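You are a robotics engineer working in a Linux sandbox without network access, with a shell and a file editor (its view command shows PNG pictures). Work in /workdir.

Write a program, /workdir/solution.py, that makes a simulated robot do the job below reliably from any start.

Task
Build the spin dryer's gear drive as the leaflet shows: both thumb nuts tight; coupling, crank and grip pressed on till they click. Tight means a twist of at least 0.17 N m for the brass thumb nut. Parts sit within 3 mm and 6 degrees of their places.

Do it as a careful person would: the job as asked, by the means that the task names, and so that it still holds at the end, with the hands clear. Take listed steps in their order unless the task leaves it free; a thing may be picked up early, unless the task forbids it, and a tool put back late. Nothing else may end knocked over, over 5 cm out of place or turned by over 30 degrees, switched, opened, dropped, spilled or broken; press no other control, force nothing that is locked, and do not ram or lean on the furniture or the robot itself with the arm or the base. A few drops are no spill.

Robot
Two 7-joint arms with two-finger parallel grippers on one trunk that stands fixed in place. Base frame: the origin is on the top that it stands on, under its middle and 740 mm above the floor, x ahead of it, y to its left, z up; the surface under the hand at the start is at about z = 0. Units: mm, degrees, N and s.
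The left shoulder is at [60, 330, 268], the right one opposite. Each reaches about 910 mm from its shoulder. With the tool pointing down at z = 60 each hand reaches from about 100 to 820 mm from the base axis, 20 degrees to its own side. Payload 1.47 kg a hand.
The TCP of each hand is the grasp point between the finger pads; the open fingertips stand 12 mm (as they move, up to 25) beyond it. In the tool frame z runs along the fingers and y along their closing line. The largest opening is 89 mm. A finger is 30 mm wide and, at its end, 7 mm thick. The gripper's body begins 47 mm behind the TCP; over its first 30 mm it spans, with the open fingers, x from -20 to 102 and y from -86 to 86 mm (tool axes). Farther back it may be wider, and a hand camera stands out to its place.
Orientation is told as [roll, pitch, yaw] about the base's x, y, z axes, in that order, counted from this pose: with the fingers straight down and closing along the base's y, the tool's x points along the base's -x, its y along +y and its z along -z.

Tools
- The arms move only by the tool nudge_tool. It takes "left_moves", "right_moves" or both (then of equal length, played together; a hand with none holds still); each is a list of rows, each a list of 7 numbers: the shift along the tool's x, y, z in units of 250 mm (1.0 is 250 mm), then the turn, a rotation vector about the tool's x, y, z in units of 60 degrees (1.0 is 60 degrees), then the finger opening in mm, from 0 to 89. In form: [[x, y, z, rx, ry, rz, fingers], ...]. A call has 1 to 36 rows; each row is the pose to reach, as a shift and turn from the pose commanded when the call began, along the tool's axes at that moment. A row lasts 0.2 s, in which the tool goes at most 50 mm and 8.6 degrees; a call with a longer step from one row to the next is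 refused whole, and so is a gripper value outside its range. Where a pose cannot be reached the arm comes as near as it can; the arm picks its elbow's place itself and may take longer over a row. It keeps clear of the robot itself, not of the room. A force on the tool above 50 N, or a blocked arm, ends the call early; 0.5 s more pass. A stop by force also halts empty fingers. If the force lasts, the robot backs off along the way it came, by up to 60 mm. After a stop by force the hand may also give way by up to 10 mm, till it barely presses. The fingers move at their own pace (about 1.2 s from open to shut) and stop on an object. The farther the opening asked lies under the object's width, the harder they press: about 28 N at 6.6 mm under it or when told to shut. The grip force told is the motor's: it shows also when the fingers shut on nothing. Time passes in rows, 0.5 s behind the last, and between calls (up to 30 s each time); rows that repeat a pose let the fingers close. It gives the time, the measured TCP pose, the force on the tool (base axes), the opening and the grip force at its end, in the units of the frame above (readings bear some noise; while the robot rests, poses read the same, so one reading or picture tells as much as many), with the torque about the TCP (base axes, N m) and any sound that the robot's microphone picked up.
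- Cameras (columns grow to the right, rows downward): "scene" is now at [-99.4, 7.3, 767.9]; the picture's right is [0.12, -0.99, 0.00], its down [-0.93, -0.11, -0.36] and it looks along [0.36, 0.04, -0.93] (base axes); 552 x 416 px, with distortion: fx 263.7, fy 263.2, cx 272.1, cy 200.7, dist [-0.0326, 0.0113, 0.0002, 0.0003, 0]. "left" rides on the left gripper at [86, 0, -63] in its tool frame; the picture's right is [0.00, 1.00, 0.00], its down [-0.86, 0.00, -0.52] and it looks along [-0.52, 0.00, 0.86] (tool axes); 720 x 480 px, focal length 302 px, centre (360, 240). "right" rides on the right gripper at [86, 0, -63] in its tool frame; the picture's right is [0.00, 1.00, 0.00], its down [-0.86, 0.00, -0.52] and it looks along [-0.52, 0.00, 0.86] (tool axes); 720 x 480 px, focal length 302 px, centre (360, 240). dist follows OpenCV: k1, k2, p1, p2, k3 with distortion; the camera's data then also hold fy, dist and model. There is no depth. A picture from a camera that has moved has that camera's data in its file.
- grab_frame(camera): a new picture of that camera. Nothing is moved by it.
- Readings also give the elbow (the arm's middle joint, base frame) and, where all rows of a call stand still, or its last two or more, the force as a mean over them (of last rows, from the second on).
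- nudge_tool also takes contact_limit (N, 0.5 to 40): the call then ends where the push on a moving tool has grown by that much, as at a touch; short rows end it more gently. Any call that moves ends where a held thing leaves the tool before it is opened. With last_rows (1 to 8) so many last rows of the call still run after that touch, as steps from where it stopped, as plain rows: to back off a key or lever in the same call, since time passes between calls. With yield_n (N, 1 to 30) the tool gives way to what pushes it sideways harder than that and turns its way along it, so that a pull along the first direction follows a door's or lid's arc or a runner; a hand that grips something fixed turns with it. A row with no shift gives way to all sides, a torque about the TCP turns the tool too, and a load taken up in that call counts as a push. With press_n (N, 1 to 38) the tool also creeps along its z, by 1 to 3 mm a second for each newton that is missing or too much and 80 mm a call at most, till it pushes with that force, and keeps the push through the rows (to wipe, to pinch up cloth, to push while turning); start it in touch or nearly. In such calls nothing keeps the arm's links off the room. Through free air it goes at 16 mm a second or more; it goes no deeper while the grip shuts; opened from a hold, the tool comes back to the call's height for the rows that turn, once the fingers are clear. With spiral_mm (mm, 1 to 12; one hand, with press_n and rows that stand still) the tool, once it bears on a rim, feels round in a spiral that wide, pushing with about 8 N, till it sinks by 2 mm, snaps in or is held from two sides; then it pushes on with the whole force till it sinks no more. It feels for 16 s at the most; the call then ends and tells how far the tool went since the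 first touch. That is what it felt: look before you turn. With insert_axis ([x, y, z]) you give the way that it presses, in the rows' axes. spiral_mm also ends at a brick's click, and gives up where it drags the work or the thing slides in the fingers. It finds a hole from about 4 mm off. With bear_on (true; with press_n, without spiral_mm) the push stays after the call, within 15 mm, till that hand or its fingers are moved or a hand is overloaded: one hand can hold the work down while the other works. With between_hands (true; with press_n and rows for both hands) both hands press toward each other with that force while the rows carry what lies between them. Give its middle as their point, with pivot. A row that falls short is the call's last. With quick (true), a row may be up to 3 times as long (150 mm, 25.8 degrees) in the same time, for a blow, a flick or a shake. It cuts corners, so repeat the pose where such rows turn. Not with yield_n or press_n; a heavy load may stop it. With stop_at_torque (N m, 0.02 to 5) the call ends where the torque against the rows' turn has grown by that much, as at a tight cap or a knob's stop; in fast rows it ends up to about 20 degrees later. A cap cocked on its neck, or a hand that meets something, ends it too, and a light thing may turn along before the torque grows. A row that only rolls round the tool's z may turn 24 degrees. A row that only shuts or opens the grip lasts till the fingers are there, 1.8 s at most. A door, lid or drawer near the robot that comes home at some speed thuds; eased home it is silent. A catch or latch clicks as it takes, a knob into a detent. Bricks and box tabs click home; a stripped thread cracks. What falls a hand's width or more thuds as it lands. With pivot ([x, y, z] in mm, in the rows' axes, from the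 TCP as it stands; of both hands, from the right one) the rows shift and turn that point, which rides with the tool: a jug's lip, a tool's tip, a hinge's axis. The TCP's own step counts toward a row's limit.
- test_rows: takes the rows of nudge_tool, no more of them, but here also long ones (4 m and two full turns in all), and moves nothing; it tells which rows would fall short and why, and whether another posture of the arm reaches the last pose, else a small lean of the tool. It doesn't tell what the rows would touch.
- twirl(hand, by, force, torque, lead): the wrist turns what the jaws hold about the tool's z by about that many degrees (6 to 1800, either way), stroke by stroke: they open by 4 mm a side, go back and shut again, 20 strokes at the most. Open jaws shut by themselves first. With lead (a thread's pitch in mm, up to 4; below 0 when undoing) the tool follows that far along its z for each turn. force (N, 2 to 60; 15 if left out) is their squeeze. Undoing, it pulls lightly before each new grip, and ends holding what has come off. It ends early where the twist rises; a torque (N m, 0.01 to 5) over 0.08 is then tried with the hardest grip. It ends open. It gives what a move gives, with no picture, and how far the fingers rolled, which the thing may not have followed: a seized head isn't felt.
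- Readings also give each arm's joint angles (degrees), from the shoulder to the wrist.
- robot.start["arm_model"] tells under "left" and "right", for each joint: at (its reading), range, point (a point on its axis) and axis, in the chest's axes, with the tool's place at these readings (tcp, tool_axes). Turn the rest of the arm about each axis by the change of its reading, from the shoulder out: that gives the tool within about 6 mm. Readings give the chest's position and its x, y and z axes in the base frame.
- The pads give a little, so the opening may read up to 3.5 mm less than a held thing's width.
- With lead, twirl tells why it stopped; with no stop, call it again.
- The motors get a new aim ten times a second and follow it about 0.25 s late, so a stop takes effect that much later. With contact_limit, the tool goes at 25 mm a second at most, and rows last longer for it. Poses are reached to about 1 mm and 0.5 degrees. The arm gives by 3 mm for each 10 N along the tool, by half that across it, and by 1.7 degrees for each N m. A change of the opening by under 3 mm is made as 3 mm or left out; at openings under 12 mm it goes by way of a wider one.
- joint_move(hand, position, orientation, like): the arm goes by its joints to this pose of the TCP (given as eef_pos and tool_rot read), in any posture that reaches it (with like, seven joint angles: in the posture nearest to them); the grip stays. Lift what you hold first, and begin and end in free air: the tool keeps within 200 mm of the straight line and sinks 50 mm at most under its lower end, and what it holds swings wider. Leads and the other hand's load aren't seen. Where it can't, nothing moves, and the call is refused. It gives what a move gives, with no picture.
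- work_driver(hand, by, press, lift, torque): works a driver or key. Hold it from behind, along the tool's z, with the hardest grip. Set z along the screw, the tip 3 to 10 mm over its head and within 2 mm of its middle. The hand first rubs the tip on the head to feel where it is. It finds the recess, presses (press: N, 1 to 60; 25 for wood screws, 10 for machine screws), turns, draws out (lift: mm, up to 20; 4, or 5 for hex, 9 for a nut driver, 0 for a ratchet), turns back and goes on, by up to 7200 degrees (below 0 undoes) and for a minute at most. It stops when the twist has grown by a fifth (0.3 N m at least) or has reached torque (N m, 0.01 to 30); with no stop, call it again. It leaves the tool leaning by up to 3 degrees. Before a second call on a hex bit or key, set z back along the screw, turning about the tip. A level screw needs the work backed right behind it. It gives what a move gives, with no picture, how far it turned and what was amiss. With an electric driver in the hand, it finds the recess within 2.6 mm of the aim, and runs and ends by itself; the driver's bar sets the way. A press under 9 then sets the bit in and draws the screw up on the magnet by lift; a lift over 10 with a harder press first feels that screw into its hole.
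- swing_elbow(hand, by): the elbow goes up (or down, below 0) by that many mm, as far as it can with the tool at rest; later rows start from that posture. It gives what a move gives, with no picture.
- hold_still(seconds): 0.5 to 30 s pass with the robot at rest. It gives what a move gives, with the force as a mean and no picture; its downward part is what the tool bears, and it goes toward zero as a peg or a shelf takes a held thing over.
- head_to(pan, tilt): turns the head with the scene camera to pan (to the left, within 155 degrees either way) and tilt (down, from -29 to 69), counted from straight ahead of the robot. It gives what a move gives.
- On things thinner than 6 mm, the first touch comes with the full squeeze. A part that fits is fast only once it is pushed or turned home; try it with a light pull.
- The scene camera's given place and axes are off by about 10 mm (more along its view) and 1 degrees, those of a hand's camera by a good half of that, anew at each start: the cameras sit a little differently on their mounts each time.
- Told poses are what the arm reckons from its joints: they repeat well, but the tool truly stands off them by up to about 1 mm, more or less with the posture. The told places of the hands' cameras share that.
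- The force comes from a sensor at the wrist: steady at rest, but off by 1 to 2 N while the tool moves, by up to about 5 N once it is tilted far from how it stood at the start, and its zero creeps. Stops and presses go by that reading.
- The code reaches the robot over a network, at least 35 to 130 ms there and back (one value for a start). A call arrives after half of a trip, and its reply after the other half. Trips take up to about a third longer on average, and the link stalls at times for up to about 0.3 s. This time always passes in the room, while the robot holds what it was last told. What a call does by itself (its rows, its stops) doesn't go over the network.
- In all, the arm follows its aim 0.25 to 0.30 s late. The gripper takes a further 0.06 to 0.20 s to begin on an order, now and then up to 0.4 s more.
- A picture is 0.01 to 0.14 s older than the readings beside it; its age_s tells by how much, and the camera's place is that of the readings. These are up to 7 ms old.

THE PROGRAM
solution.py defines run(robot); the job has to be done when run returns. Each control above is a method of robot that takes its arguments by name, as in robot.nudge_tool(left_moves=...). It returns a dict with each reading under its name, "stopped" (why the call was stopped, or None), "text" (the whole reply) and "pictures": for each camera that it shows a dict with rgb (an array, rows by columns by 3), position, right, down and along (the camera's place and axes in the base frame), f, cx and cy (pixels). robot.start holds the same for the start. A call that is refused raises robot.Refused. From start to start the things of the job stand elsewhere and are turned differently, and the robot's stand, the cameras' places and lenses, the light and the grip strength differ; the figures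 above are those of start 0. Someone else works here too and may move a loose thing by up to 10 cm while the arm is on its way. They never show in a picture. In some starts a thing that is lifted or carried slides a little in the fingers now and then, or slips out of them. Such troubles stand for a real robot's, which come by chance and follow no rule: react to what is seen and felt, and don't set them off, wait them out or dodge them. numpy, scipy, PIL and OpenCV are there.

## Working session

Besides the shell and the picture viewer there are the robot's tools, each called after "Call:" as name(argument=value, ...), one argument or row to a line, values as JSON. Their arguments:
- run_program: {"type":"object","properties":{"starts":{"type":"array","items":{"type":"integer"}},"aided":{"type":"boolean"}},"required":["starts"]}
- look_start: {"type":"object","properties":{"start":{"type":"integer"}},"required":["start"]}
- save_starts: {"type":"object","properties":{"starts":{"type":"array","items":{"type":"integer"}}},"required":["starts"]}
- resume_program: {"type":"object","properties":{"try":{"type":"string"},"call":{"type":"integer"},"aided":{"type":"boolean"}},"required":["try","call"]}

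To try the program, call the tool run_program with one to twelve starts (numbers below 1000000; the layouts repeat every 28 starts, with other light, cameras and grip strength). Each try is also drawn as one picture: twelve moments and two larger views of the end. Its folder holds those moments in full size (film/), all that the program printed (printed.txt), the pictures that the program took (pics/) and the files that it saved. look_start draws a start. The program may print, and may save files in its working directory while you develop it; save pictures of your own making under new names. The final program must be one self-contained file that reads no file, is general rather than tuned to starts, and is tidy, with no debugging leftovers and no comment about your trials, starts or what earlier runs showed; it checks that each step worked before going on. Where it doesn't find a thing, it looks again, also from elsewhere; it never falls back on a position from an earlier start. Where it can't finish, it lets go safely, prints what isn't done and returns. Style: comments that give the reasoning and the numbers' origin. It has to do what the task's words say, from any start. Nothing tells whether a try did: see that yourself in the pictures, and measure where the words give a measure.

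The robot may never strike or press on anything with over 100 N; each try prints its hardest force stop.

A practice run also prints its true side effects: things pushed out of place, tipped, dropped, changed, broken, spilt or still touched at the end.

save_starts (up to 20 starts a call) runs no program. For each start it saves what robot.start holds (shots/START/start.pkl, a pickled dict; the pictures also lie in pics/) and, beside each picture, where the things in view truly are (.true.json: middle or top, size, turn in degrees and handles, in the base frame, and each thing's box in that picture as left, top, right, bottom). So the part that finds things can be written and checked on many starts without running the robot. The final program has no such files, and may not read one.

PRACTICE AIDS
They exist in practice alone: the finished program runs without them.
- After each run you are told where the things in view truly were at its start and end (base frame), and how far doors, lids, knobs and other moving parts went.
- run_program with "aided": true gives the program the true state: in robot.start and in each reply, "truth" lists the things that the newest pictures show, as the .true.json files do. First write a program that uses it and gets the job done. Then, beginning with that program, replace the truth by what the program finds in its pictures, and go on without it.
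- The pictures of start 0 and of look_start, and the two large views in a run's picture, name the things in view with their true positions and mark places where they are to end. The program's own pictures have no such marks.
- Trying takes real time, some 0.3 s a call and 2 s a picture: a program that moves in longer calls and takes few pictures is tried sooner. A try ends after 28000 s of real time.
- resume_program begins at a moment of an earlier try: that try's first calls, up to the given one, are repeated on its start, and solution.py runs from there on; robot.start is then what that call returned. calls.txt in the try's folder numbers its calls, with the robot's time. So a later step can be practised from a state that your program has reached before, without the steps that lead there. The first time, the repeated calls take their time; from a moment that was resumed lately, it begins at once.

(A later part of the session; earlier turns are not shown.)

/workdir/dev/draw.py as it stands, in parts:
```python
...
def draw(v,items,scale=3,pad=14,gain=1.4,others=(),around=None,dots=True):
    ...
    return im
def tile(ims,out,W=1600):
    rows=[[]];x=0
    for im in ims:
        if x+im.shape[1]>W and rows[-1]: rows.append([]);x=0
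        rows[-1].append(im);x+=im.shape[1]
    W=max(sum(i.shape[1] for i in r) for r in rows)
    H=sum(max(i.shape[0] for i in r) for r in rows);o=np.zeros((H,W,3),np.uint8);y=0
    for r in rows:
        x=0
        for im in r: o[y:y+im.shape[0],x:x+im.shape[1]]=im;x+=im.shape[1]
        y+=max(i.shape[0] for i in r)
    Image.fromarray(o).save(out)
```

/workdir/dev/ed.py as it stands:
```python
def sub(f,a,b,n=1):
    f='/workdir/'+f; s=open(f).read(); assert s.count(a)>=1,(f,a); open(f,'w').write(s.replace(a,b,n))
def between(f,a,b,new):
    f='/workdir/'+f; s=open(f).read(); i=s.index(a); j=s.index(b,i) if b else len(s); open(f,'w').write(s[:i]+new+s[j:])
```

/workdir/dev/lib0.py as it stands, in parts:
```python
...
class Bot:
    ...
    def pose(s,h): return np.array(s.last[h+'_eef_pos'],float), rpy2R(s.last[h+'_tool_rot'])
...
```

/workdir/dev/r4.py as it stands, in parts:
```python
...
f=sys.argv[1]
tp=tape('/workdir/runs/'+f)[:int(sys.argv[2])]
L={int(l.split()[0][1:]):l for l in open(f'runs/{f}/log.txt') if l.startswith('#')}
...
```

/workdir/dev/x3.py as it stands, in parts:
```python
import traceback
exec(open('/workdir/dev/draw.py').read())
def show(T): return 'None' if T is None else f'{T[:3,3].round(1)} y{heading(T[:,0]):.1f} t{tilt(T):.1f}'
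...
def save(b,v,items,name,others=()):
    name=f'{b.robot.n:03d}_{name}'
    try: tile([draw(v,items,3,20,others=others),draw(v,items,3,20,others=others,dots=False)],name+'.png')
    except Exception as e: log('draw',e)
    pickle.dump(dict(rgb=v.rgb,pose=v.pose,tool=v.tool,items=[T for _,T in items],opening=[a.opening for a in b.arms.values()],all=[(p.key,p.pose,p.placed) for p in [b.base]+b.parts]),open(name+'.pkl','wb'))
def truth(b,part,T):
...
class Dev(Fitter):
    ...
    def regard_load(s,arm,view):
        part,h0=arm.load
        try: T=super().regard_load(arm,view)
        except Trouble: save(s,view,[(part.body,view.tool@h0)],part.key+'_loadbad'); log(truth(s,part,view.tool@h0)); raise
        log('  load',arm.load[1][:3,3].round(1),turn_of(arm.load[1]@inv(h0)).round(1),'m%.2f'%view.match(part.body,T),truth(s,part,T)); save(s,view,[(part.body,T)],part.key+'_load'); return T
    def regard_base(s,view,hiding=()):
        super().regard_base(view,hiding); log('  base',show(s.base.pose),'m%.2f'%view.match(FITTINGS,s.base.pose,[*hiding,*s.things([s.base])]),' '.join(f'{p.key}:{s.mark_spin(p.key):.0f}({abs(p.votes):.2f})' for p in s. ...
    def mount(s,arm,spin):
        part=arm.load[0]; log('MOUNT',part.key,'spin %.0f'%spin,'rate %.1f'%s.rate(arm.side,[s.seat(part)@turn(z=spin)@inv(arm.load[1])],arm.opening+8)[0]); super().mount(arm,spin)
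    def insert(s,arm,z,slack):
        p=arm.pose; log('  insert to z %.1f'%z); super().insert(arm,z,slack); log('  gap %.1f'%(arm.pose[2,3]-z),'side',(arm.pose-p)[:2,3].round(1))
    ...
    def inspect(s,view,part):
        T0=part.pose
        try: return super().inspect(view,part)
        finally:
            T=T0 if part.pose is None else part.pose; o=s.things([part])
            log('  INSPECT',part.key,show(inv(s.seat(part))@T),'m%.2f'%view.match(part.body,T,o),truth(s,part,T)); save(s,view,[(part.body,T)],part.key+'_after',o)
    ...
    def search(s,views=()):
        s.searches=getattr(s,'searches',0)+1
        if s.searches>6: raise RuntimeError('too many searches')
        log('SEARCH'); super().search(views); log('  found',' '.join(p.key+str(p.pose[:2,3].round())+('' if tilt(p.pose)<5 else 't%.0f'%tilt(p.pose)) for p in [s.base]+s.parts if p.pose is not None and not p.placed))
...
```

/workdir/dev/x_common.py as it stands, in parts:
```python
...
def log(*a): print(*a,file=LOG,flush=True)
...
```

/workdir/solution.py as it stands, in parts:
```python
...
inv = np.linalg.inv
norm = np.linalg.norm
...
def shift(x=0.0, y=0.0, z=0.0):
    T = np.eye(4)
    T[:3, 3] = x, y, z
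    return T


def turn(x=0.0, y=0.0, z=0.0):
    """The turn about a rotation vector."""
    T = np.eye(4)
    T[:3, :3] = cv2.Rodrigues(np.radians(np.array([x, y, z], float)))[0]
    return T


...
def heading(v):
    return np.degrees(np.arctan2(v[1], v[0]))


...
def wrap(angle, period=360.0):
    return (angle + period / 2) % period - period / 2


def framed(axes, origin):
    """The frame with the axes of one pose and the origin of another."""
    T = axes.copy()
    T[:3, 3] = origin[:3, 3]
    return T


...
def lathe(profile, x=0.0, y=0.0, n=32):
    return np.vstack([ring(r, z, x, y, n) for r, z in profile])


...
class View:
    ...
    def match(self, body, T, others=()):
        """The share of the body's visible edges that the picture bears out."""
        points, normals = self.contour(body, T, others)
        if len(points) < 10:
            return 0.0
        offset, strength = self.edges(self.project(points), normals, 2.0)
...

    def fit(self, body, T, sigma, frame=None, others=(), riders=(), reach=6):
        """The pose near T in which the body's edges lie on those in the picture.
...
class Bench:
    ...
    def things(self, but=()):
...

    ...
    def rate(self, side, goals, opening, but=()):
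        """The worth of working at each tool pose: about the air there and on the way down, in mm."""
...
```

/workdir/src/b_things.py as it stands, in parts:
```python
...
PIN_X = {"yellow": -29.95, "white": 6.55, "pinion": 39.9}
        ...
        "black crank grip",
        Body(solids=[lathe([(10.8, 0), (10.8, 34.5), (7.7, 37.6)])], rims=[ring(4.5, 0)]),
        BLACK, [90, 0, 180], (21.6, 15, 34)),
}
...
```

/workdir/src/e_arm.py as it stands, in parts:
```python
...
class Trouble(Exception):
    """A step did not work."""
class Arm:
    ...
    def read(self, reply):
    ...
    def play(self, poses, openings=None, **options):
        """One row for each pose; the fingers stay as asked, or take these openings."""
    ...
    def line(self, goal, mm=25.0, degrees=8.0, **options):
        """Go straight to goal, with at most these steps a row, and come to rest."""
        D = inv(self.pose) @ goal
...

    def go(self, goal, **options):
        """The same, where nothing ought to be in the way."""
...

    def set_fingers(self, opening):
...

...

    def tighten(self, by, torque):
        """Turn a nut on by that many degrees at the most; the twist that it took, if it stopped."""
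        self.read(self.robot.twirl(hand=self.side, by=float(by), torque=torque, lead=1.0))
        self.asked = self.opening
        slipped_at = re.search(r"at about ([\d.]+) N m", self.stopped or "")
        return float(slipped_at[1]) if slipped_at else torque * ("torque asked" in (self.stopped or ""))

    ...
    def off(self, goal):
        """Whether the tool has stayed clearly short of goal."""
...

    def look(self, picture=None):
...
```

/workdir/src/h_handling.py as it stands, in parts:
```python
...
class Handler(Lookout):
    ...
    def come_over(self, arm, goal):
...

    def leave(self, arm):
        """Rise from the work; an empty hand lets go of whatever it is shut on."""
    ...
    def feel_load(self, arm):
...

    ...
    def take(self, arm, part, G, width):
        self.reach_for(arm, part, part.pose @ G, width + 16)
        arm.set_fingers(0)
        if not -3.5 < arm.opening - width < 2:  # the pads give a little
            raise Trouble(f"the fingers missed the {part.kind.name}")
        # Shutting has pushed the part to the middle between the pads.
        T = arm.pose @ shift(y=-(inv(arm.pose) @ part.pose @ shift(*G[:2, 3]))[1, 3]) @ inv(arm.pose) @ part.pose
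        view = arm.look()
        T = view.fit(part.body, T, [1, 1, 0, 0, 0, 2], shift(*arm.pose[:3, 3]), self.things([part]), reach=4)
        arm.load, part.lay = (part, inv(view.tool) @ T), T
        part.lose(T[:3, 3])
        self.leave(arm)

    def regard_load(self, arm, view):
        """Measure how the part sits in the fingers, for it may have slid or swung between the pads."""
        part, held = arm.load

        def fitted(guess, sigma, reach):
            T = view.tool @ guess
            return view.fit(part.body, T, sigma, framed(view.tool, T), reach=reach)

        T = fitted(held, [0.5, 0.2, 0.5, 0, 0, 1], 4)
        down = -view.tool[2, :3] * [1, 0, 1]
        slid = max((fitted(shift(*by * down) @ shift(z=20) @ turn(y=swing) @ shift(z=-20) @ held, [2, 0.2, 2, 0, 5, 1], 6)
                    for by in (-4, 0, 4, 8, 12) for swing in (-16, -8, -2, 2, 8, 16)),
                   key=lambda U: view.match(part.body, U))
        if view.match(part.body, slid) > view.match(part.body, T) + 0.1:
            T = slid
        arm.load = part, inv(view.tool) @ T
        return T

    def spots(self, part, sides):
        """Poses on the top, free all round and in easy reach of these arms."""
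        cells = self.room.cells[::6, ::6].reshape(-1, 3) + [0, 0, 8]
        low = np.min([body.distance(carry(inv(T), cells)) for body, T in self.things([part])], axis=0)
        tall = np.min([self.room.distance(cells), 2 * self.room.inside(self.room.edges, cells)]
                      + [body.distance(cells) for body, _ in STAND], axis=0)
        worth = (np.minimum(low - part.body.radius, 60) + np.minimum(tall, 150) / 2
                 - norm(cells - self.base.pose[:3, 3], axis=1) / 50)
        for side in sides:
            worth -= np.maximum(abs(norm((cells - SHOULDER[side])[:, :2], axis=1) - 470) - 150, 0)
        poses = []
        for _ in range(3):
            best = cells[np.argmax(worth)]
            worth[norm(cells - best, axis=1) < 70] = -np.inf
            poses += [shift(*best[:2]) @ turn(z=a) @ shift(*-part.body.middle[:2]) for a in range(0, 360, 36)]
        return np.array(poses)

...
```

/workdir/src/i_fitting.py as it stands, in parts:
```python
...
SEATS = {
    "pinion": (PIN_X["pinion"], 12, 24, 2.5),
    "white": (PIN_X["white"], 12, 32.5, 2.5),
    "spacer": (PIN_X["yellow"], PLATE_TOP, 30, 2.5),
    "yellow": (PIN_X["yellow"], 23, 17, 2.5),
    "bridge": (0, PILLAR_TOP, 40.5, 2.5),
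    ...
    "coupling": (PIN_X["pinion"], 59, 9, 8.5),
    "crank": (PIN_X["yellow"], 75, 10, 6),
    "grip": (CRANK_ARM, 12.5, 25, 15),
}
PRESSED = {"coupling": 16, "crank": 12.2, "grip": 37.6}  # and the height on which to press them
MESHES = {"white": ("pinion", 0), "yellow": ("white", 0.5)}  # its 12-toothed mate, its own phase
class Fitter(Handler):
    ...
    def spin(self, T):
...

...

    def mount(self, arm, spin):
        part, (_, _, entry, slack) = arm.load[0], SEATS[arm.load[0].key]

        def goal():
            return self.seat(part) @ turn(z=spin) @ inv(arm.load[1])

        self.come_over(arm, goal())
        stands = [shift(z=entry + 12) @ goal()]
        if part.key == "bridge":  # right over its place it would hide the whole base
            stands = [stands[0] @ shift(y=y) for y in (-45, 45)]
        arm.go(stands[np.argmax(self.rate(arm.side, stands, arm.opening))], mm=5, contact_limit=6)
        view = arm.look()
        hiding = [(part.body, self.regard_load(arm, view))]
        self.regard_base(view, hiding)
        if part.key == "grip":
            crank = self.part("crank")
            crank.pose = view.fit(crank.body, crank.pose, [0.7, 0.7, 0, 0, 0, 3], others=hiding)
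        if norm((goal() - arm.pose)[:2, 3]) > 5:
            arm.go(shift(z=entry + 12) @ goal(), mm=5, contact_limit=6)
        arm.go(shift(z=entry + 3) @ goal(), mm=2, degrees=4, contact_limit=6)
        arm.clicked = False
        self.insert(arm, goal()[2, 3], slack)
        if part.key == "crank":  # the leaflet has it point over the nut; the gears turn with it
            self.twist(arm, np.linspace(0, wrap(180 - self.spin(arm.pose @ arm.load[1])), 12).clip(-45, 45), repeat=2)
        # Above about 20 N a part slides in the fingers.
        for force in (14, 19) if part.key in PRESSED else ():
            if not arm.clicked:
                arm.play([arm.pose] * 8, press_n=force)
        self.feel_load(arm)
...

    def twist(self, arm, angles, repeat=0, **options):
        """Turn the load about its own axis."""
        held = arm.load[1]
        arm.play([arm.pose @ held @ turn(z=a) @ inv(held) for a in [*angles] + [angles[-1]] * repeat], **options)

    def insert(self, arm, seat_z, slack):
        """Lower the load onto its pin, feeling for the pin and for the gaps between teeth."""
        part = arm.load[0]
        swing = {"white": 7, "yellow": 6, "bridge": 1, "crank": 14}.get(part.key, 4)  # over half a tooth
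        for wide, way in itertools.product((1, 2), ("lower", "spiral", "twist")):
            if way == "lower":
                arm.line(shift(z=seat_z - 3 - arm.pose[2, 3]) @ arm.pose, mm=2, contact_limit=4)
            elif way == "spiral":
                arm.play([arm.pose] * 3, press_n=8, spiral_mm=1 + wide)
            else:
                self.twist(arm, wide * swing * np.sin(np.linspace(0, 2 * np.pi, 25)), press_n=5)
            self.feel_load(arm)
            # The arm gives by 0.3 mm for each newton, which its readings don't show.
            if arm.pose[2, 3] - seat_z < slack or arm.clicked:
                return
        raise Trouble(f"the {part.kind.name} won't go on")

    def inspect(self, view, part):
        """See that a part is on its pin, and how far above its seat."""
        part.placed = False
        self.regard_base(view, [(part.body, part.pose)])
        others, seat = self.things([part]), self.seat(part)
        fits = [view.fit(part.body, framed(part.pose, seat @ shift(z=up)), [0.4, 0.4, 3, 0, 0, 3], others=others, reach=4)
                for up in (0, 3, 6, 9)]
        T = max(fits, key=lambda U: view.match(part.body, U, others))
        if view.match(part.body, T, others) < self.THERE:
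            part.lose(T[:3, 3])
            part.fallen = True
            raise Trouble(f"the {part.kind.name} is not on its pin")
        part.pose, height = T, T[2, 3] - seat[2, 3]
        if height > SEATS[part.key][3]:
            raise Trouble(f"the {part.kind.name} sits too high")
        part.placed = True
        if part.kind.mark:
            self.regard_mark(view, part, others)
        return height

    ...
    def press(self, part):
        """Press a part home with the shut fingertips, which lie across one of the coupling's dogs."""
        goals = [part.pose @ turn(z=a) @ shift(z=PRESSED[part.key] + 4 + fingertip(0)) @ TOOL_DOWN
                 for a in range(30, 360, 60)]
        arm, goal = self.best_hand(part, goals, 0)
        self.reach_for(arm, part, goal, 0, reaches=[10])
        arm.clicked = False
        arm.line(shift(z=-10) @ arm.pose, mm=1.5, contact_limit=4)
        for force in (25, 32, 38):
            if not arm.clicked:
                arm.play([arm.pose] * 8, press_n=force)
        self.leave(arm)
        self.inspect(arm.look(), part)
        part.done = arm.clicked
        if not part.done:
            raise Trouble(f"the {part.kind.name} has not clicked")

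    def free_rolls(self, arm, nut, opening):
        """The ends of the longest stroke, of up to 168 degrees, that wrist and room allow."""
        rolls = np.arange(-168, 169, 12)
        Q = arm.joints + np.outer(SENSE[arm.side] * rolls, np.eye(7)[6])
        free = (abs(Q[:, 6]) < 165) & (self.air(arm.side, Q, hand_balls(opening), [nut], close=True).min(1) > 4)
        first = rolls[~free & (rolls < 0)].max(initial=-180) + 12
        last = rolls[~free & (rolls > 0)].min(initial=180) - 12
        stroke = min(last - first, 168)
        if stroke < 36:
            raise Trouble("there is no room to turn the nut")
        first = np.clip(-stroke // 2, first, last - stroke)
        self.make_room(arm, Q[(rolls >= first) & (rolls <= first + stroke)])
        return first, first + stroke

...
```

```bash
cd /workdir && n=$(grep -n "^MOUNT crank" runs/019_start6/log.txt | head -1 | cut -d: -f1); sed -n "$n,+85p" runs/019_start6/log.txt | cut -c1-215; ls runs/019_start6 | grep "crank\|grip" | grep png
```

```text
MOUNT crank spin 167 rate 23.8
#344 joint hand=right | t738 284.1 -32.2 183.3 / -0.2 0.4 90.5 F -0.2 0.3 0.2 Tz -0.01 w 24.8 27.3 q 49 -15 4 140 1 55 142  
#345 nudge r14[0 0.3 57.4 0 0 0.1 0] contact_limit=6 | t741 283.7 -32.8 126.1 / -0.2 0.5 90.1 F 0 0.1 0.1 Tz -0.01 w 24.8 28.0   
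#346 grab_ camera=right 
  load [-0.7 -0.1 28.6] [0. 0. 0.] m0.71 TRUTH d[-1.4 -0.5 -0.5] y-90.0 t0 z[98.0, 136.0]
  base [290.8 -60.1   0.3] y-76.5 t0.0 m0.56 pinion:12(0.35) white:2(0.00) yellow:-12(0.85)
#347 nudge r7[-1.4 0.1 9.2 0 -0.1 -0.4 0] contact_limit=6 | t744 284.2 -31.1 117.3 / -0.2 0.5 90.6 F 0 0.2 0 Tz -0.02 w 24.8 28.6   
  insert to z 103.9
#348 nudge r11[-0.1 0.1 16.4 0 0 0 0] contact_limit=4 | t747 284.3 -30.7 103.7 / -0.2 0.5 90.6 F 0 0.1 1 Tz -0.02 w 24.8 28.0  STOP row 10 (right hand): touch 
  gap -0.2 side [0.1 0.4]
#349 nudge r14[0 -0.1 0 0.1 0 -12.9 0] | t750 284.2 -30.6 103.7 / -0.1 0.6 103.7 F -0.4 0.3 0.3 Tz -0.01 w 24.8 28.0   
#350 nudge r8[0 0 0 0 0 0 0] press_n=14 | t752 284.8 -29.7 102.6 / -0.1 0.5 103.7 F -4.3 -3.4 13.9 Tz -0.02 w 24.8 27.7   heard: snap
#351 nudge r1[0 0 0 0 0 0 32.8] | t754 284.7 -29.8 102.5 / -0.1 0.6 103.6 F 0 0.2 0.2 Tz -0.01 w 32.8 0.1   
#352 nudge r8[0.4 -0.1 -80.8 0 0 0 32.8] | t756 284.2 -30.4 176.6 / -0.2 0.6 103.7 F -0.1 0.4 -0.1 Tz -0.01 w 32.8 0.1   
#353 grab_ camera=right 
  base [290.9 -60.4   0.2] y-76.5 t0.0 m0.58 pinion:12(0.24) white:2(0.00) yellow:-12(0.59)
  INSPECT crank [-0.3  0.1  3. ] y-180.0 t0.0 m0.54 TRUTH d[ 1.4 -3.9  4.9] y-77.0 t2 z[71.0, 113.0]
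TAKE grip right [ 0.  19.6 41.9] lean 55 rate 15.9 cpu 60
#354 nudge r1[0 0 0 0 0 0 37.6] | t759 284.1 -30.5 176.4 / -0.1 0.6 103.6 F 0 0.4 0.1 Tz -0.02 w 38.0 0.1   
#355 joint hand=right | t762 187.9 -239.1 106.5 / 0.2 -35.1 170 F 0.5 0.1 0.8 Tz 0.02 w 38.0 0.0 q 15 -24 0 163 15 74 17  
#356 grab_ camera=right 
  seen grip [ 123.8 -227.3   10.8] y80.6 t90.0 d [0.7 0.3] m0.91 TRUTH d[ 0.1 -0.1 -0.2] y-10.0 t90 z[0.0, 22.0]
#357 nudge r18[24.7 -1.2 75.7 -0.2 0.1 -0.5 37.6] contact_limit=8 | t766 165.3 -233.7 30.2 / -0.2 -34.8 170.5 F 0.5 0.3 1 Tz 0.03 w 38.0 0.1   
#358 grab_ camera=right 
  seen grip [ 123.5 -227.2   10.8] y81.0 t90.0 d [-0.3  0.1] m0.78 TRUTH d[-0.2  0.1 -0.2] y-10.0 t90 z[0.0, 22.0]
#359 nudge r3[-0.5 0.1 0.1 -0.5 -0.2 -0.4 37.6] contact_limit=8 | t768 164.6 -233.8 30 / -0.1 -35.2 170.9 F 0.3 0.3 1 Tz 0.03 w 38.0 0.1   
#360 nudge r1[0 0 0 0 0 0 0] | t769 164.5 -234 29.9 / -0.1 -35.2 171.1 F 0.4 0.3 0.9 Tz 0.03 w 22.0 27.7   
#361 grab_ camera=right 
#362 nudge r8[-23.2 -0.1 -73 0 0 0 0] | t772 187.6 -237.5 103.7 / -0.1 -35.2 171.1 F 0.3 0.3 0.6 Tz 0.04 w 22.0 27.9   
  held [-23.3  -0.5  40.3] m0.68 TRUTH d[-22.7   4.  -74.2] y-131.0 t90 z[74.0, 96.0]
SETDOWN grip right
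#363 joint hand=right | t776 481.1 -241 210.1 / 0 0 102 F 0.1 0.3 0 Tz -0.02 w 22.0 28.1 q 10 -6 1 127 0 59 90  
#364 joint hand=right | t778 537.1 -283.9 113.5 / 1.7 54.7 127.5 F -0.4 3.3 1.6 Tz -0.15 w 22.0 28.2 q 25 13 0 133 -76 56 137  
#365 nudge r15[-20.3 -0.4 59.9 0 0 0.2 0] contact_limit=6 | t781 559 -313.7 62.3 / 0.7 54.5 126.5 F -0.5 3.4 1.6 Tz -0.16 w 22.0 28.2   
#366 grab_ camera=right 
  load [-23.2  -0.5  40. ] [ 0.   0.  -0.1] m0.85 TRUTH d[0.  1.3 1.1] y126.0 t1 z[19.0, 57.0]
#367 nudge r6[-11.4 0.6 8.6 -0.2 0.2 -0.2 0] contact_limit=6 | t784 558.5 -315.2 47.9 / 1.2 54.9 126.9 F -0.5 3.5 1.7 Tz -0.16 w 22.0 27.7   
#368 nudge r9[-8.3 -0.7 5.3 0 -0.2 0 0] contact_limit=3 | t786 558.5 -315.1 42.9 / 1.2 54.9 126.9 F -0.4 3.7 2.1 Tz -0.17 w 22.0 27.6  STOP row 6 (right hand): touch 
#369 nudge r1[0 0 0 0 0 0 38] | t787 558.4 -315.2 42.8 / 1.2 54.9 126.9 F -0.5 3.5 1.7 Tz -0.17 w 37.6 0.1   
#370 nudge r7[32.6 0.5 -62.7 0 0 0 38] | t789 539.9 -288.1 105.6 / 1.6 54.7 127.3 F -0.5 3.4 1.5 Tz -0.17 w 37.6 0.1   
TAKE grip right [ 0.   0.  40.5] lean 0 rate 23.1 cpu 63
#371 nudge r1[0 0 0 0 0 0 37.6] | t791 539.9 -288.2 105.6 / 1.6 54.7 127.3 F -0.4 3.4 1.5 Tz -0.18 w 37.6 0.1   
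#372 joint hand=right | t793 570.3 -330 120.3 / 0 0.1 36 F 0 0.2 0.2 Tz -0.02 w 37.6 0.1 q 3 15 -3 116 1 48 143  
#373 grab_ camera=right 
  seen grip [ 569.5 -330.4    0. ] y36.0 t0.0 d [-0.5 -0.4] m0.74 TRUTH d[-0.5  1.6 -0.2] y126.0 t0 z[0.0, 38.0]
#374 nudge r18[0.8 0.1 79.8 0 -0.1 0 37.6] contact_limit=8 | t798 569.5 -329.8 40.8 / 0.1 0.1 36 F 0.1 0.4 0.2 Tz -0.01 w 37.6 0.0   
#375 grab_ camera=right 
  seen grip [ 569.8 -330.3    0. ] y35.7 t0.0 d [0.3 0.1] m0.51 TRUTH d[-0.2  1.7 -0.2] y126.0 t0 z[0.0, 38.0]
#376 nudge r3[0 -0.6 0.3 0.1 -0.1 0 37.6] contact_limit=8 | t799 569.3 -330.7 40.5 / 0.1 0.1 36 F -0.1 0.4 0.3 Tz -0.01 w 37.6 0.1   
#377 nudge r1[0 0 0 0 0 0 0] | t800 569.2 -330.7 40.4 / -0.2 -0.4 36 F 0.1 0.3 0.1 Tz -0.02 w 22.0 27.7   
#378 grab_ camera=right 
#379 nudge r8[-0.3 -0.1 -79.9 0 0 0 0] | t803 569.7 -331 120.1 / -0.1 -0.1 36 F 0.1 0.4 -0.1 Tz -0.02 w 22.0 26.9   
  held [-1.3 -0.2 40.5] m0.53 TRUTH d[  0.3   1.9 -80.2] y126.0 t0 z[80.0, 118.0]
MOUNT grip spin 165 rate 25.6
#380 joint hand=right | t806 480 -240.9 149.9 / 0 0.2 102 F 0.3 0.3 0 Tz -0.03 w 22.0 27.6 q 4 -2 8 132 0 49 90  
#381 joint hand=right | t808 346.3 -9.6 149.4 / -0.1 0.1 137.9 F -0.5 -0.2 -0.1 Tz -0.01 w 22.0 28.0 q 22 -2 26 133 1 49 90  
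#382 joint hand=right | t811 269.9 30.4 211 / -0.3 -0.5 -91.2 F 0.1 0.5 0.1 Tz -0.02 w 22.0 28.0 q 54 -8 5 129 1 60 -30  
#383 nudge r11[-0.2 0.4 42.9 -0.1 0.2 -0.1 0] contact_limit=6 | t814 270.4 29.5 168.2 / 0.1 -0.1 -91.3 F 0 0.4 0.2 Tz -0.03 w 22.0 28.0   
#384 grab_ camera=right 
  load [-0.  -0.  38.6] [ 0.  -0.4  0. ] m0.97 TRUTH d[-0.3  1.8  1.9] y-1.0 t0 z[128.0, 166.0]
  base [291.4 -59.6  -0. ] y-76.5 t0.0 m0.79 pinion:12(0.17) white:2(0.00) yellow:-12(0.41)
#385 nudge r8[-0.4 -0.1 11.1 0.3 0.2 -0.4 0] contact_limit=6 | t816 270.3 29.2 156.9 / -0.4 -0.1 -90.8 F 0 0.4 0.2 Tz -0.01 w 22.0 28.0   
  insert to z 129.1
#386 nudge r18[0.1 0.2 30.8 0 0 0 0] contact_limit=4 | t818 270.8 30 149.2 / -0.4 -0.1 -90.8 F -0.1 0 1.5 Tz -0.01 w 22.0 28.0  STOP row 7 (right hand): touch 
#387 nudge r3[0 0 0 0 0 0 0] press_n=8 spiral_mm=2 | t831 268.7 33.7 124.1 / 0.1 -0.6 -91.8 F -0.1 -0.3 2.2 Tz -0.03 w 22.0 28.1  STOP row 3 (right hand): it sank and bears again, or is held from two sides the right
  gap -5.0 side [-1.6  4.5]
#388 nudge r8[0 0 0 0 0 0 0] press_n=14 | t834 270.6 35 122.1 / 0.3 -0.5 -91.9 F -0.7 -3.5 14.1 Tz -0.06 w 22.0 28.0   heard: snap
#389 nudge r1[0 0 0 0 0 0 30] | t836 270.4 34.4 123 / 0.4 -0.4 -91.9 F 0 0.2 0.2 Tz -0.03 w 30.0 0.0   
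#390 nudge r8[-0.3 0.3 -88 0 0 0 30] | t838 269.1 33.9 203.6 / -0.1 -0.4 -91.9 F 0.1 0.3 0.2 Tz -0.03 w 30.0 0.1   
#391 grab_ camera=right 
  base [291.6 -59.5   0. ] y-76.6 t0.0 m0.70 pinion:12(0.12) white:2(0.00) yellow:-12(0.29)
  INSPECT grip [-0.1  0.3 -0. ] y164.1 t0.0 m0.24 TRUTH d[-0.8 -2.9  6.3] y-2.0 t3 z[83.0, 122.0]
!! the black crank grip is not on its pin
#392 grab_ camera=right 
SEARCH
#393 joint hand=right | t842 259.8 16.6 329.6 / 0.1 -0.2 0.1 F 0.2 0.2 0.2 Tz -0.02 w 30.0 0.0 q 59 -16 1 116 0 79 -120  
#394 grab_ camera=right 
#395 joint hand=right | t845 260.2 16.2 329.6 / 0 0 -120 F 0.2 0.1 0.2 Tz -0.03 w 30.0 0.1 q 57 -15 2 116 1 79 -1  
#396 grab_ camera=right 
#397 joint hand=left | t848 436 193 330.7 / 0 0.2 40 F 0.3 -0.4 -0.3 Tz 0.01 w 26.0 0.1 q 21 -15 -1 116 0 80 -120  
#398 grab_ camera=left 
#399 joint hand=right | t851 108.4 -54.6 329.6 / -0.2 0.2 -159.8 F 0.1 0.6 0.6 Tz -0.02 w 30.0 0.1 q 77 -39 2 134 1 85 58  
#400 grab_ camera=right 
#401 joint hand=right | t853 320.1 -113.2 336.3 / -0.1 -0.1 160.3 F 0 0.1 0.1 Tz -0.02 w 30.0 0.1 q 37 -27 2 125 1 82 58  
#402 joint hand=right | t855 460.2 -329.5 329.9 / 0 -0.1 119.9 F 0.2 0.2 0.1 Tz -0.03 w 30.0 0.2 q 0 -15 0 116 0 79 60  
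#403 grab_ camera=right 
270_crank_seen.png
272_crank_seen.png
276_crank_shut.png
285_crank_load.png
294_crank_seen.png
296_crank_seen.png
300_crank_shut.png
305_crank_load.png
318_crank_seen.png
320_crank_seen.png
324_crank_shut.png
329_crank_load.png
337_crank_seen.png
339_crank_seen.png
343_crank_shut.png
346_crank_load.png
353_crank_after.png
356_grip_seen.png
358_grip_seen.png
362_grip_shut.png
366_grip_load.png
373_grip_seen.png
375_grip_seen.png
379_grip_shut.png
384_grip_load.png
391_grip_after.png
409_grip_seen.png
```

```bash
cd /workdir && grep "twirl" runs/019_start6/log.txt | cut -c1-260; n=$(grep -n "^MOUNT coupling" runs/019_start6/log.txt | head -1 | cut -d: -f1); sed -n "$n,+32p" runs/019_start6/log.txt | grep "^#" | cut -c1-200
```

```text
#178 twirl hand=right by=90.0 torque=0.26 lead=1.0 | t382 271.2 26.1 80 / -0.1 0.5 -119.4 F 0 0.1 0 Tz 0.0 w 37.2 0.1  STOP the twist at the wrist rose to the torque asked for fingers rolled: 2.0 | strokes: 2 | stopped: the twist at the wrist rose to the torqu
#235 twirl hand=left by=90.0 torque=0.26 lead=1.0 | t526 312.5 -146.3 78.1 / -0.2 0.3 132.6 F 0.2 -0.7 0 Tz 0.02 w 36.0 0.0  STOP the twist at the wrist rose to the torque asked for fingers rolled: 1.0 | strokes: 2 | stopped: the twist at the wrist rose to the
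#247 joint hand=left | t546 302.1 -100.2 168.4 / 0.2 -0.1 31.9 F 0.4 -0.3 0.1 Tz 0.0 w 22.0 28.1 q 63 8 -2 117 0 55 -88  
#248 nudge l14[0.9 0.3 59.3 0 0.1 -0.2 0] contact_limit=6 | t549 299.9 -100 108.7 / 0.2 -0.1 31.9 F -0.1 0 -0.1 Tz 0.01 w 22.0 27.8   
#249 grab_ camera=left 
#250 nudge l7[-0.8 -0.2 9 0 0.1 -0.2 0] contact_limit=6 | t552 300.7 -99.9 99.6 / 0.2 -0.1 32.4 F 0.1 -0.6 0 Tz 0.02 w 22.0 27.9   
#251 nudge l10[0 -0.1 14.9 0 0 0 0] contact_limit=4 | t554 300.7 -99.4 96.1 / 0.2 -0.1 32.4 F -0.1 -0.5 0 Tz 0.02 w 22.0 27.5  STOP row 4 (left hand): touch 
#252 nudge l8[0 0 0 0 0 0 0] press_n=14 | t556 301.2 -99.6 92.9 / 0.2 -0.2 32.5 F -2.8 6.7 13.8 Tz 0.02 w 22.0 27.6   
#253 nudge l8[0 0 0 0 0 0 0] press_n=19 | t558 301.3 -99.5 92 / 0.3 -0.2 32.5 F -4.2 9 19 Tz 0.01 w 22.0 27.9   
#254 nudge l1[0 0 0 0 0 0 30] | t560 301.3 -99.4 92 / 0.2 0 32.4 F 0.2 -0.3 -0.2 Tz 0.01 w 30.4 0.0   
#255 nudge l8[0 0.1 -76.4 0 0 0 30] | t562 300.7 -99.9 158.8 / 0.2 0 32.4 F 0.2 -0.3 -0.2 Tz 0.01 w 30.4 0.1   
#256 grab_ camera=left 
#257 nudge l1[0 0 0 0 0 0 0] | t564 300.6 -99.8 158.5 / 0.3 0 32.4 F 0.1 -0.4 -0.1 Tz 0.01 w 0.0 22.8   
#258 joint hand=left | t565 300.8 -99 189.2 / 0.1 0 58.8 F 0.1 -0.1 -0.3 Tz 0.01 w 0.0 22.3 q 62 6 -1 116 0 58 -61  
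#259 grab_ camera=left 
#260 nudge l19[0.7 -0.3 80.5 0.1 0 -0.1 0] contact_limit=8 | t570 301 -99.8 107.7 / 0.1 0 58.9 F -0.4 0.1 -0.1 Tz 0.01 w 0.0 22.8   
#261 nudge l9[0 0 10 0 0 0 0] contact_limit=4 | t572 301.1 -100.2 103.5 / 0.1 0 58.9 F 0 0.4 0.4 Tz 0.02 w 0.0 22.5  STOP row 6 (left hand): touch 
#262 nudge l8[0 0 0 0 0 0 0] press_n=25 | t575 303.2 -101.9 102.9 / -0.3 0 59 F -1.9 7.5 24.5 Tz 0.0 w 0.0 22.6   
#263 nudge l8[0 0 0 0 0 0 0] press_n=32 | t577 303.7 -102.2 102.7 / -0.3 0 59 F -3.7 11 32.2 Tz 0.0 w 0.0 22.6   
#264 nudge l8[0 0 0 0 0 0 0] press_n=38 | t579 303.3 -102.3 98.4 / -0.5 -0.1 59.1 F -5.1 13.2 37 Tz 0.02 w 0.0 22.2   heard: snap
#265 nudge l1[0 0 0 0 0 0 8] | t582 303.1 -102.3 99.5 / -0.3 -0.2 59.1 F -0.1 -0.7 1.8 Tz 0.02 w 8.0 0.0   
#266 nudge l8[-0.2 -0.2 -89.7 0 0 0 8] | t584 300.6 -99.4 168 / 0 0.1 59.1 F 0.1 -0.1 -0.2 Tz 0.01 w 8.0 0.2   
#267 grab_ camera=left 
```

```bash
cd /workdir && cat > dev/m.py <<'E'
# montage of the left halves (overlay) of saved pictures: m.py folder name...
import sys,glob,numpy as np,cv2
from PIL import Image
exec(open('/workdir/dev/draw.py').read().split('def tile')[1].join(['def tile','']))
f=glob.glob('/workdir/runs/'+sys.argv[1]+'*')[0]; ims=[]
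for n in sys.argv[2:]:
    p=sorted(glob.glob(f'{f}/{n}*.png'))[0]; im=np.array(Image.open(p).convert('RGB'))
    h,w=im.shape[:2]
    im=im[:,:w//2] if w>900 or (im[:,:w//2]==im[:,w-w//2:]).all(2).mean()>.5 else im[:h//2]
    s=min(1,520/max(im.shape[:2])); im=cv2.resize(im,None,fx=s,fy=s,interpolation=cv2.INTER_AREA).copy()
    cv2.putText(im,p.split('/')[-1][:-4],(3,14),0,.5,(255,255,0),1); ims.append(im)
tile(ims,'/workdir/dev/v.png')
E
python3 dev/m.py 019 276 285 300 353 384 391
```

```text
(no output)
```

View /workdir/dev/v.png

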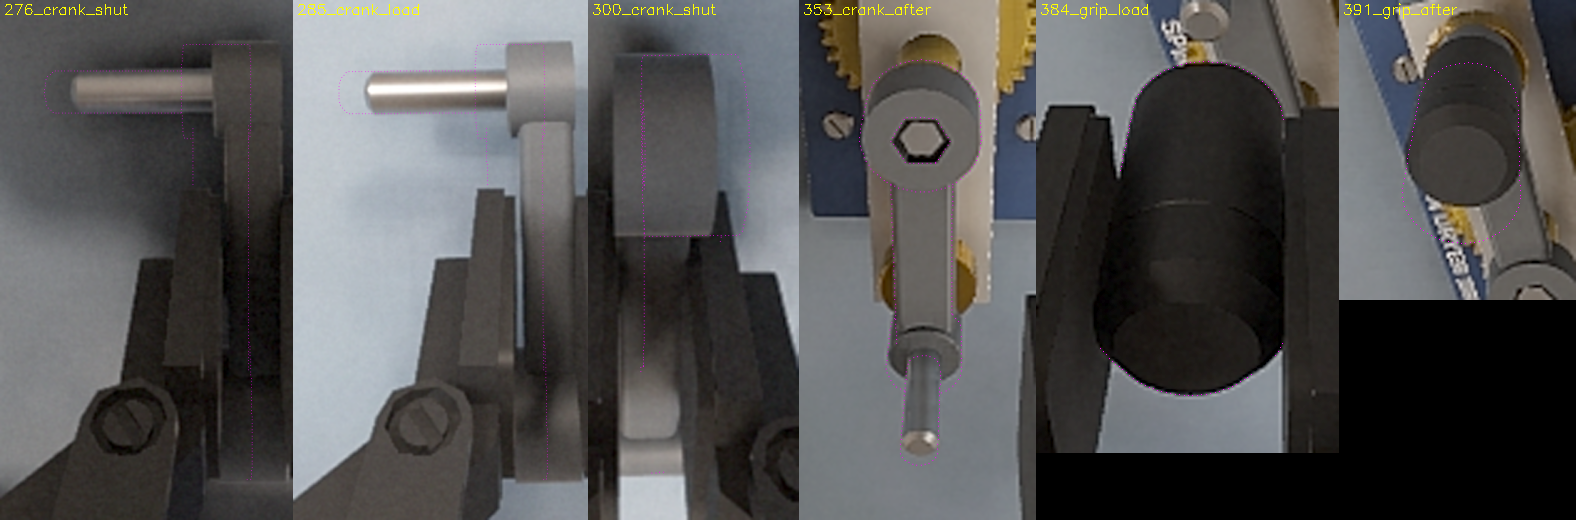

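```bash
cd /workdir && stat -c '%y %n' runs/019_start6/{solution.py,032_pinion_seen.png,391_grip_after.png,log.txt,film.png} 2>&1 | cut -c12-19,36-; cat > /tmp/e3.py <<'E'
exec(open('/workdir/dev/ed.py').read())
sub('src/b_things.py',"lathe([(10.8, 0), (10.8, 34.5), (7.7, 37.6)])","lathe([(10.95, 0), (10.95, 34.8), (7.9, 37.9)])")
sub('src/b_things.py',"(21.6, 15, 34)","(21.9, 15, 34)")
f='src/h_handling.py'
sub(f,"-(inv(arm.pose) @ part.pose @ shift(*G[:2, 3]))[1, 3]","-(inv(arm.pose) @ part.pose @ G)[1, 3]")
between(f,'    def regard_load(self, arm, view):','    def spots(','''    def regard_load(self, arm, view):
        """Measure how the part sits in the fingers, for it may have slid or swung between the pads.

        One picture can't tell a shift along the line of sight, so only a shift by its weight is allowed.
        """
        part, held = arm.load
        pads = framed(turn(z=heading(view.tool[:, 1]) - 90), view.tool @ shift(z=15))

        def fitted(down, swing):
            guess = pads @ shift(z=-down) @ turn(y=swing) @ inv(pads) @ view.tool @ held
            T = view.fit(part.body, guess, [0, 0.2, 2, 0, 5 * bool(swing), 0], pads, reach=4)
            return view.match(part.body, T) - 0.08 * bool(down) - 0.08 * bool(swing), T

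        T = max((fitted(down, swing) for down in (0, -6, -3, 3, 6, 9, 12) for swing in (0, -14, -7, -2, 2, 7, 14)),
                key=lambda one: one[0])[1]
        arm.load = part, inv(view.tool) @ T
        return T

''')
f='src/i_fitting.py'
sub(f,'''"crank": (PIN_X["yellow"], 75, 10, 6),''','''"crank": (PIN_X["yellow"], 74, 11, 6),''')
sub(f,'"grip": 37.6}','"grip": 37.9}')
between(f,'    def mount(self, arm, spin):','    def twist(self','''    def regard_crank(self, view, hiding):
        """The crank turns freely and sags on its shaft by 2 or 3 degrees, which moves its pin."""
        crank = self.part("crank")
        others = [*hiding, *self.things([crank, self.part("grip")])]
        seat = framed(turn(z=heading(crank.pose[:, 0])), self.seat(crank))
        fits = [view.fit(crank.body, seat @ turn(z=a) @ turn(y=sag), [0.5, 0, 0, 0, 2, 3], seat, others, reach=4)
                for a in (0, -3, 3, -6, 6) for sag in (1, 3.5)]
        crank.pose = max(fits, key=lambda U: view.match(crank.body, U, others))

    def mount(self, arm, spin):
        part, (_, _, entry, slack) = arm.load[0], SEATS[arm.load[0].key]

        def goal(up=0.0):
            return self.seat(part) @ shift(z=up) @ turn(z=spin) @ inv(arm.load[1])

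        self.come_over(arm, goal())
        stands = [goal(entry + 12)]
        if part.key == "bridge":  # right over its place it would hide the whole base
            stands = [stands[0] @ shift(y=y) for y in (-45, 45)]
        arm.go(stands[np.argmax(self.rate(arm.side, stands, arm.opening))], mm=5, contact_limit=6)
        view = arm.look()
        hiding = [(part.body, self.regard_load(arm, view))]
        self.regard_base(view, hiding)
        if part.key == "grip":
            self.regard_crank(view, hiding)
        if norm((goal(entry + 12) - arm.pose)[:2, 3]) > 5:
            arm.go(goal(entry + 12), mm=5, contact_limit=6)
        arm.go(goal(entry + 3), mm=2, degrees=4, contact_limit=6)
        arm.clicked = False
        self.insert(arm, goal()[2, 3], slack)
        if part.key == "crank":  # the leaflet has it point over the nut; the gears turn with it
            self.twist(arm, np.linspace(0, wrap(180 - self.spin(arm.pose @ arm.load[1])), 12).clip(-45, 45), repeat=2)
        if part.key in PRESSED:  # above about 20 N a part slides in the fingers
            arm.push(20, arm.pose[2, 3] - goal()[2, 3] + 3)
        self.feel_load(arm)
        part.pose = framed(turn(z=heading((arm.pose @ arm.load[1])[:, 0])), self.seat(part))
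        part.placed, part.votes, part.done, arm.load = True, 0j, arm.clicked, None
        arm.set_fingers(arm.opening + 8)
        self.leave(arm)
        if not part.done:
            self.inspect(arm.look(), part)
            part.done = part.key != "nut" and part.key not in PRESSED

''')
sub(f,'''                arm.line(shift(z=seat_z - 3 - arm.pose[2, 3]) @ arm.pose, mm=2, contact_limit=4)''','''                way_down = self.seat(part)[:3, 2] * (seat_z - 3 - arm.pose[2, 3])
                arm.line(shift(*way_down) @ arm.pose, mm=2, contact_limit=4)''')
sub(f,'''        others, seat = self.things([part]), self.seat(part)
        fits = [view.fit(part.body, framed(part.pose, seat @ shift(z=up)), [0.4, 0.4, 3, 0, 0, 3], others=others, reach=4)
                for up in (0, 3, 6, 9)]
''','''        if part.key == "grip":
            self.regard_crank(view, [(part.body, part.pose)])
        others, seat, (*_, slack) = self.things([part]), self.seat(part), SEATS[part.key]
        stand = seat @ turn(z=heading((inv(seat) @ part.pose)[:, 0]), y=0) @ turn(y=2 * (part.key == "crank"))
        loose = [1, 1, 3, 1, 1, 3] if part.key == "grip" else [0.4, 0.4, 3, 0, 2 * (part.key == "crank"), 3]
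        fits = [view.fit(part.body, stand @ shift(z=up), loose, stand, others, reach=4) for up in np.arange(0, slack + 7, 3)]
'''.replace(", y=0)",")"))
sub(f,"        if height > SEATS[part.key][3]:","        if height > slack:")
between(f,'''        for force in (25, 32, 38):''','    def free_rolls(','''        arm.push(44, SEATS[part.key][3] + 3)  # the robot stops by itself at 50 N
        part.done = arm.clicked
        self.leave(arm)
        if not part.done:
            raise Trouble(f"the {part.kind.name} has not clicked")

''')
sub('src/e_arm.py','''    def tighten(self''','''    def push(self, most, farthest):
        """From a touch, press down till it clicks, takes that force or has gone that far; then ease off.

        The arm gives by 0.3 mm/N along the tool and 0.15 across. It also bends sideways under a push,
        which would cock the part, so each step gives way to the side force and to a third more.
        """
        start, free, aim = self.pose, self.force, np.zeros(3)
        for _ in range(16):
            load = self.force - free
            if self.clicked or load[2] > most - 2 or start[2, 3] - self.pose[2, 3] > farthest:
                break
            step = np.r_[np.clip(0.2 * load[:2], -1, 1), -min(0.3 * (most - load[2]), 2)]
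            self.play([shift(*step) @ self.pose] * 2)
            if self.stopped:
                return
            aim += step
        self.play([shift(*(self.pose - start)[:3, 3] - aim) @ self.pose] * 2)

    def tighten(self''')
f='dev/x3.py'
sub(f,"    def mount(s,arm,spin):","""    def regard_crank(s,view,hiding):
        super().regard_crank(view,hiding); c=s.part('crank'); log('  crank',show(inv(s.seat(c))@c.pose),'m%.2f'%view.match(c.body,c.pose,hiding)); save(s,view,[(c.body,c.pose)],'crank_on',hiding)
    def mount(s,arm,spin):""")
sub(f,"if s.searches>6","if s.searches>4")
sub(f,"tool=v.tool,","tool=v.tool,side=[k for k,a in b.arms.items() if getattr(a,'view',None) is v][0] if any(getattr(a,'view',None) is v for a in b.arms.values()) else None,")
E
python3 /tmp/e3.py && dev/build.sh dev/x_common.py dev/x3.py && python3 -m pyflakes solution.py 2>/dev/null | head
```

```text
16:25:55 runs/019_start6/solution.py
t statx /032_pinion_seen.png': No such file or directory
16:43:34 runs/019_start6/391_grip_after.png
16:59:59 runs/019_start6/log.txt
00:00:00 runs/019_start6/film.png
```

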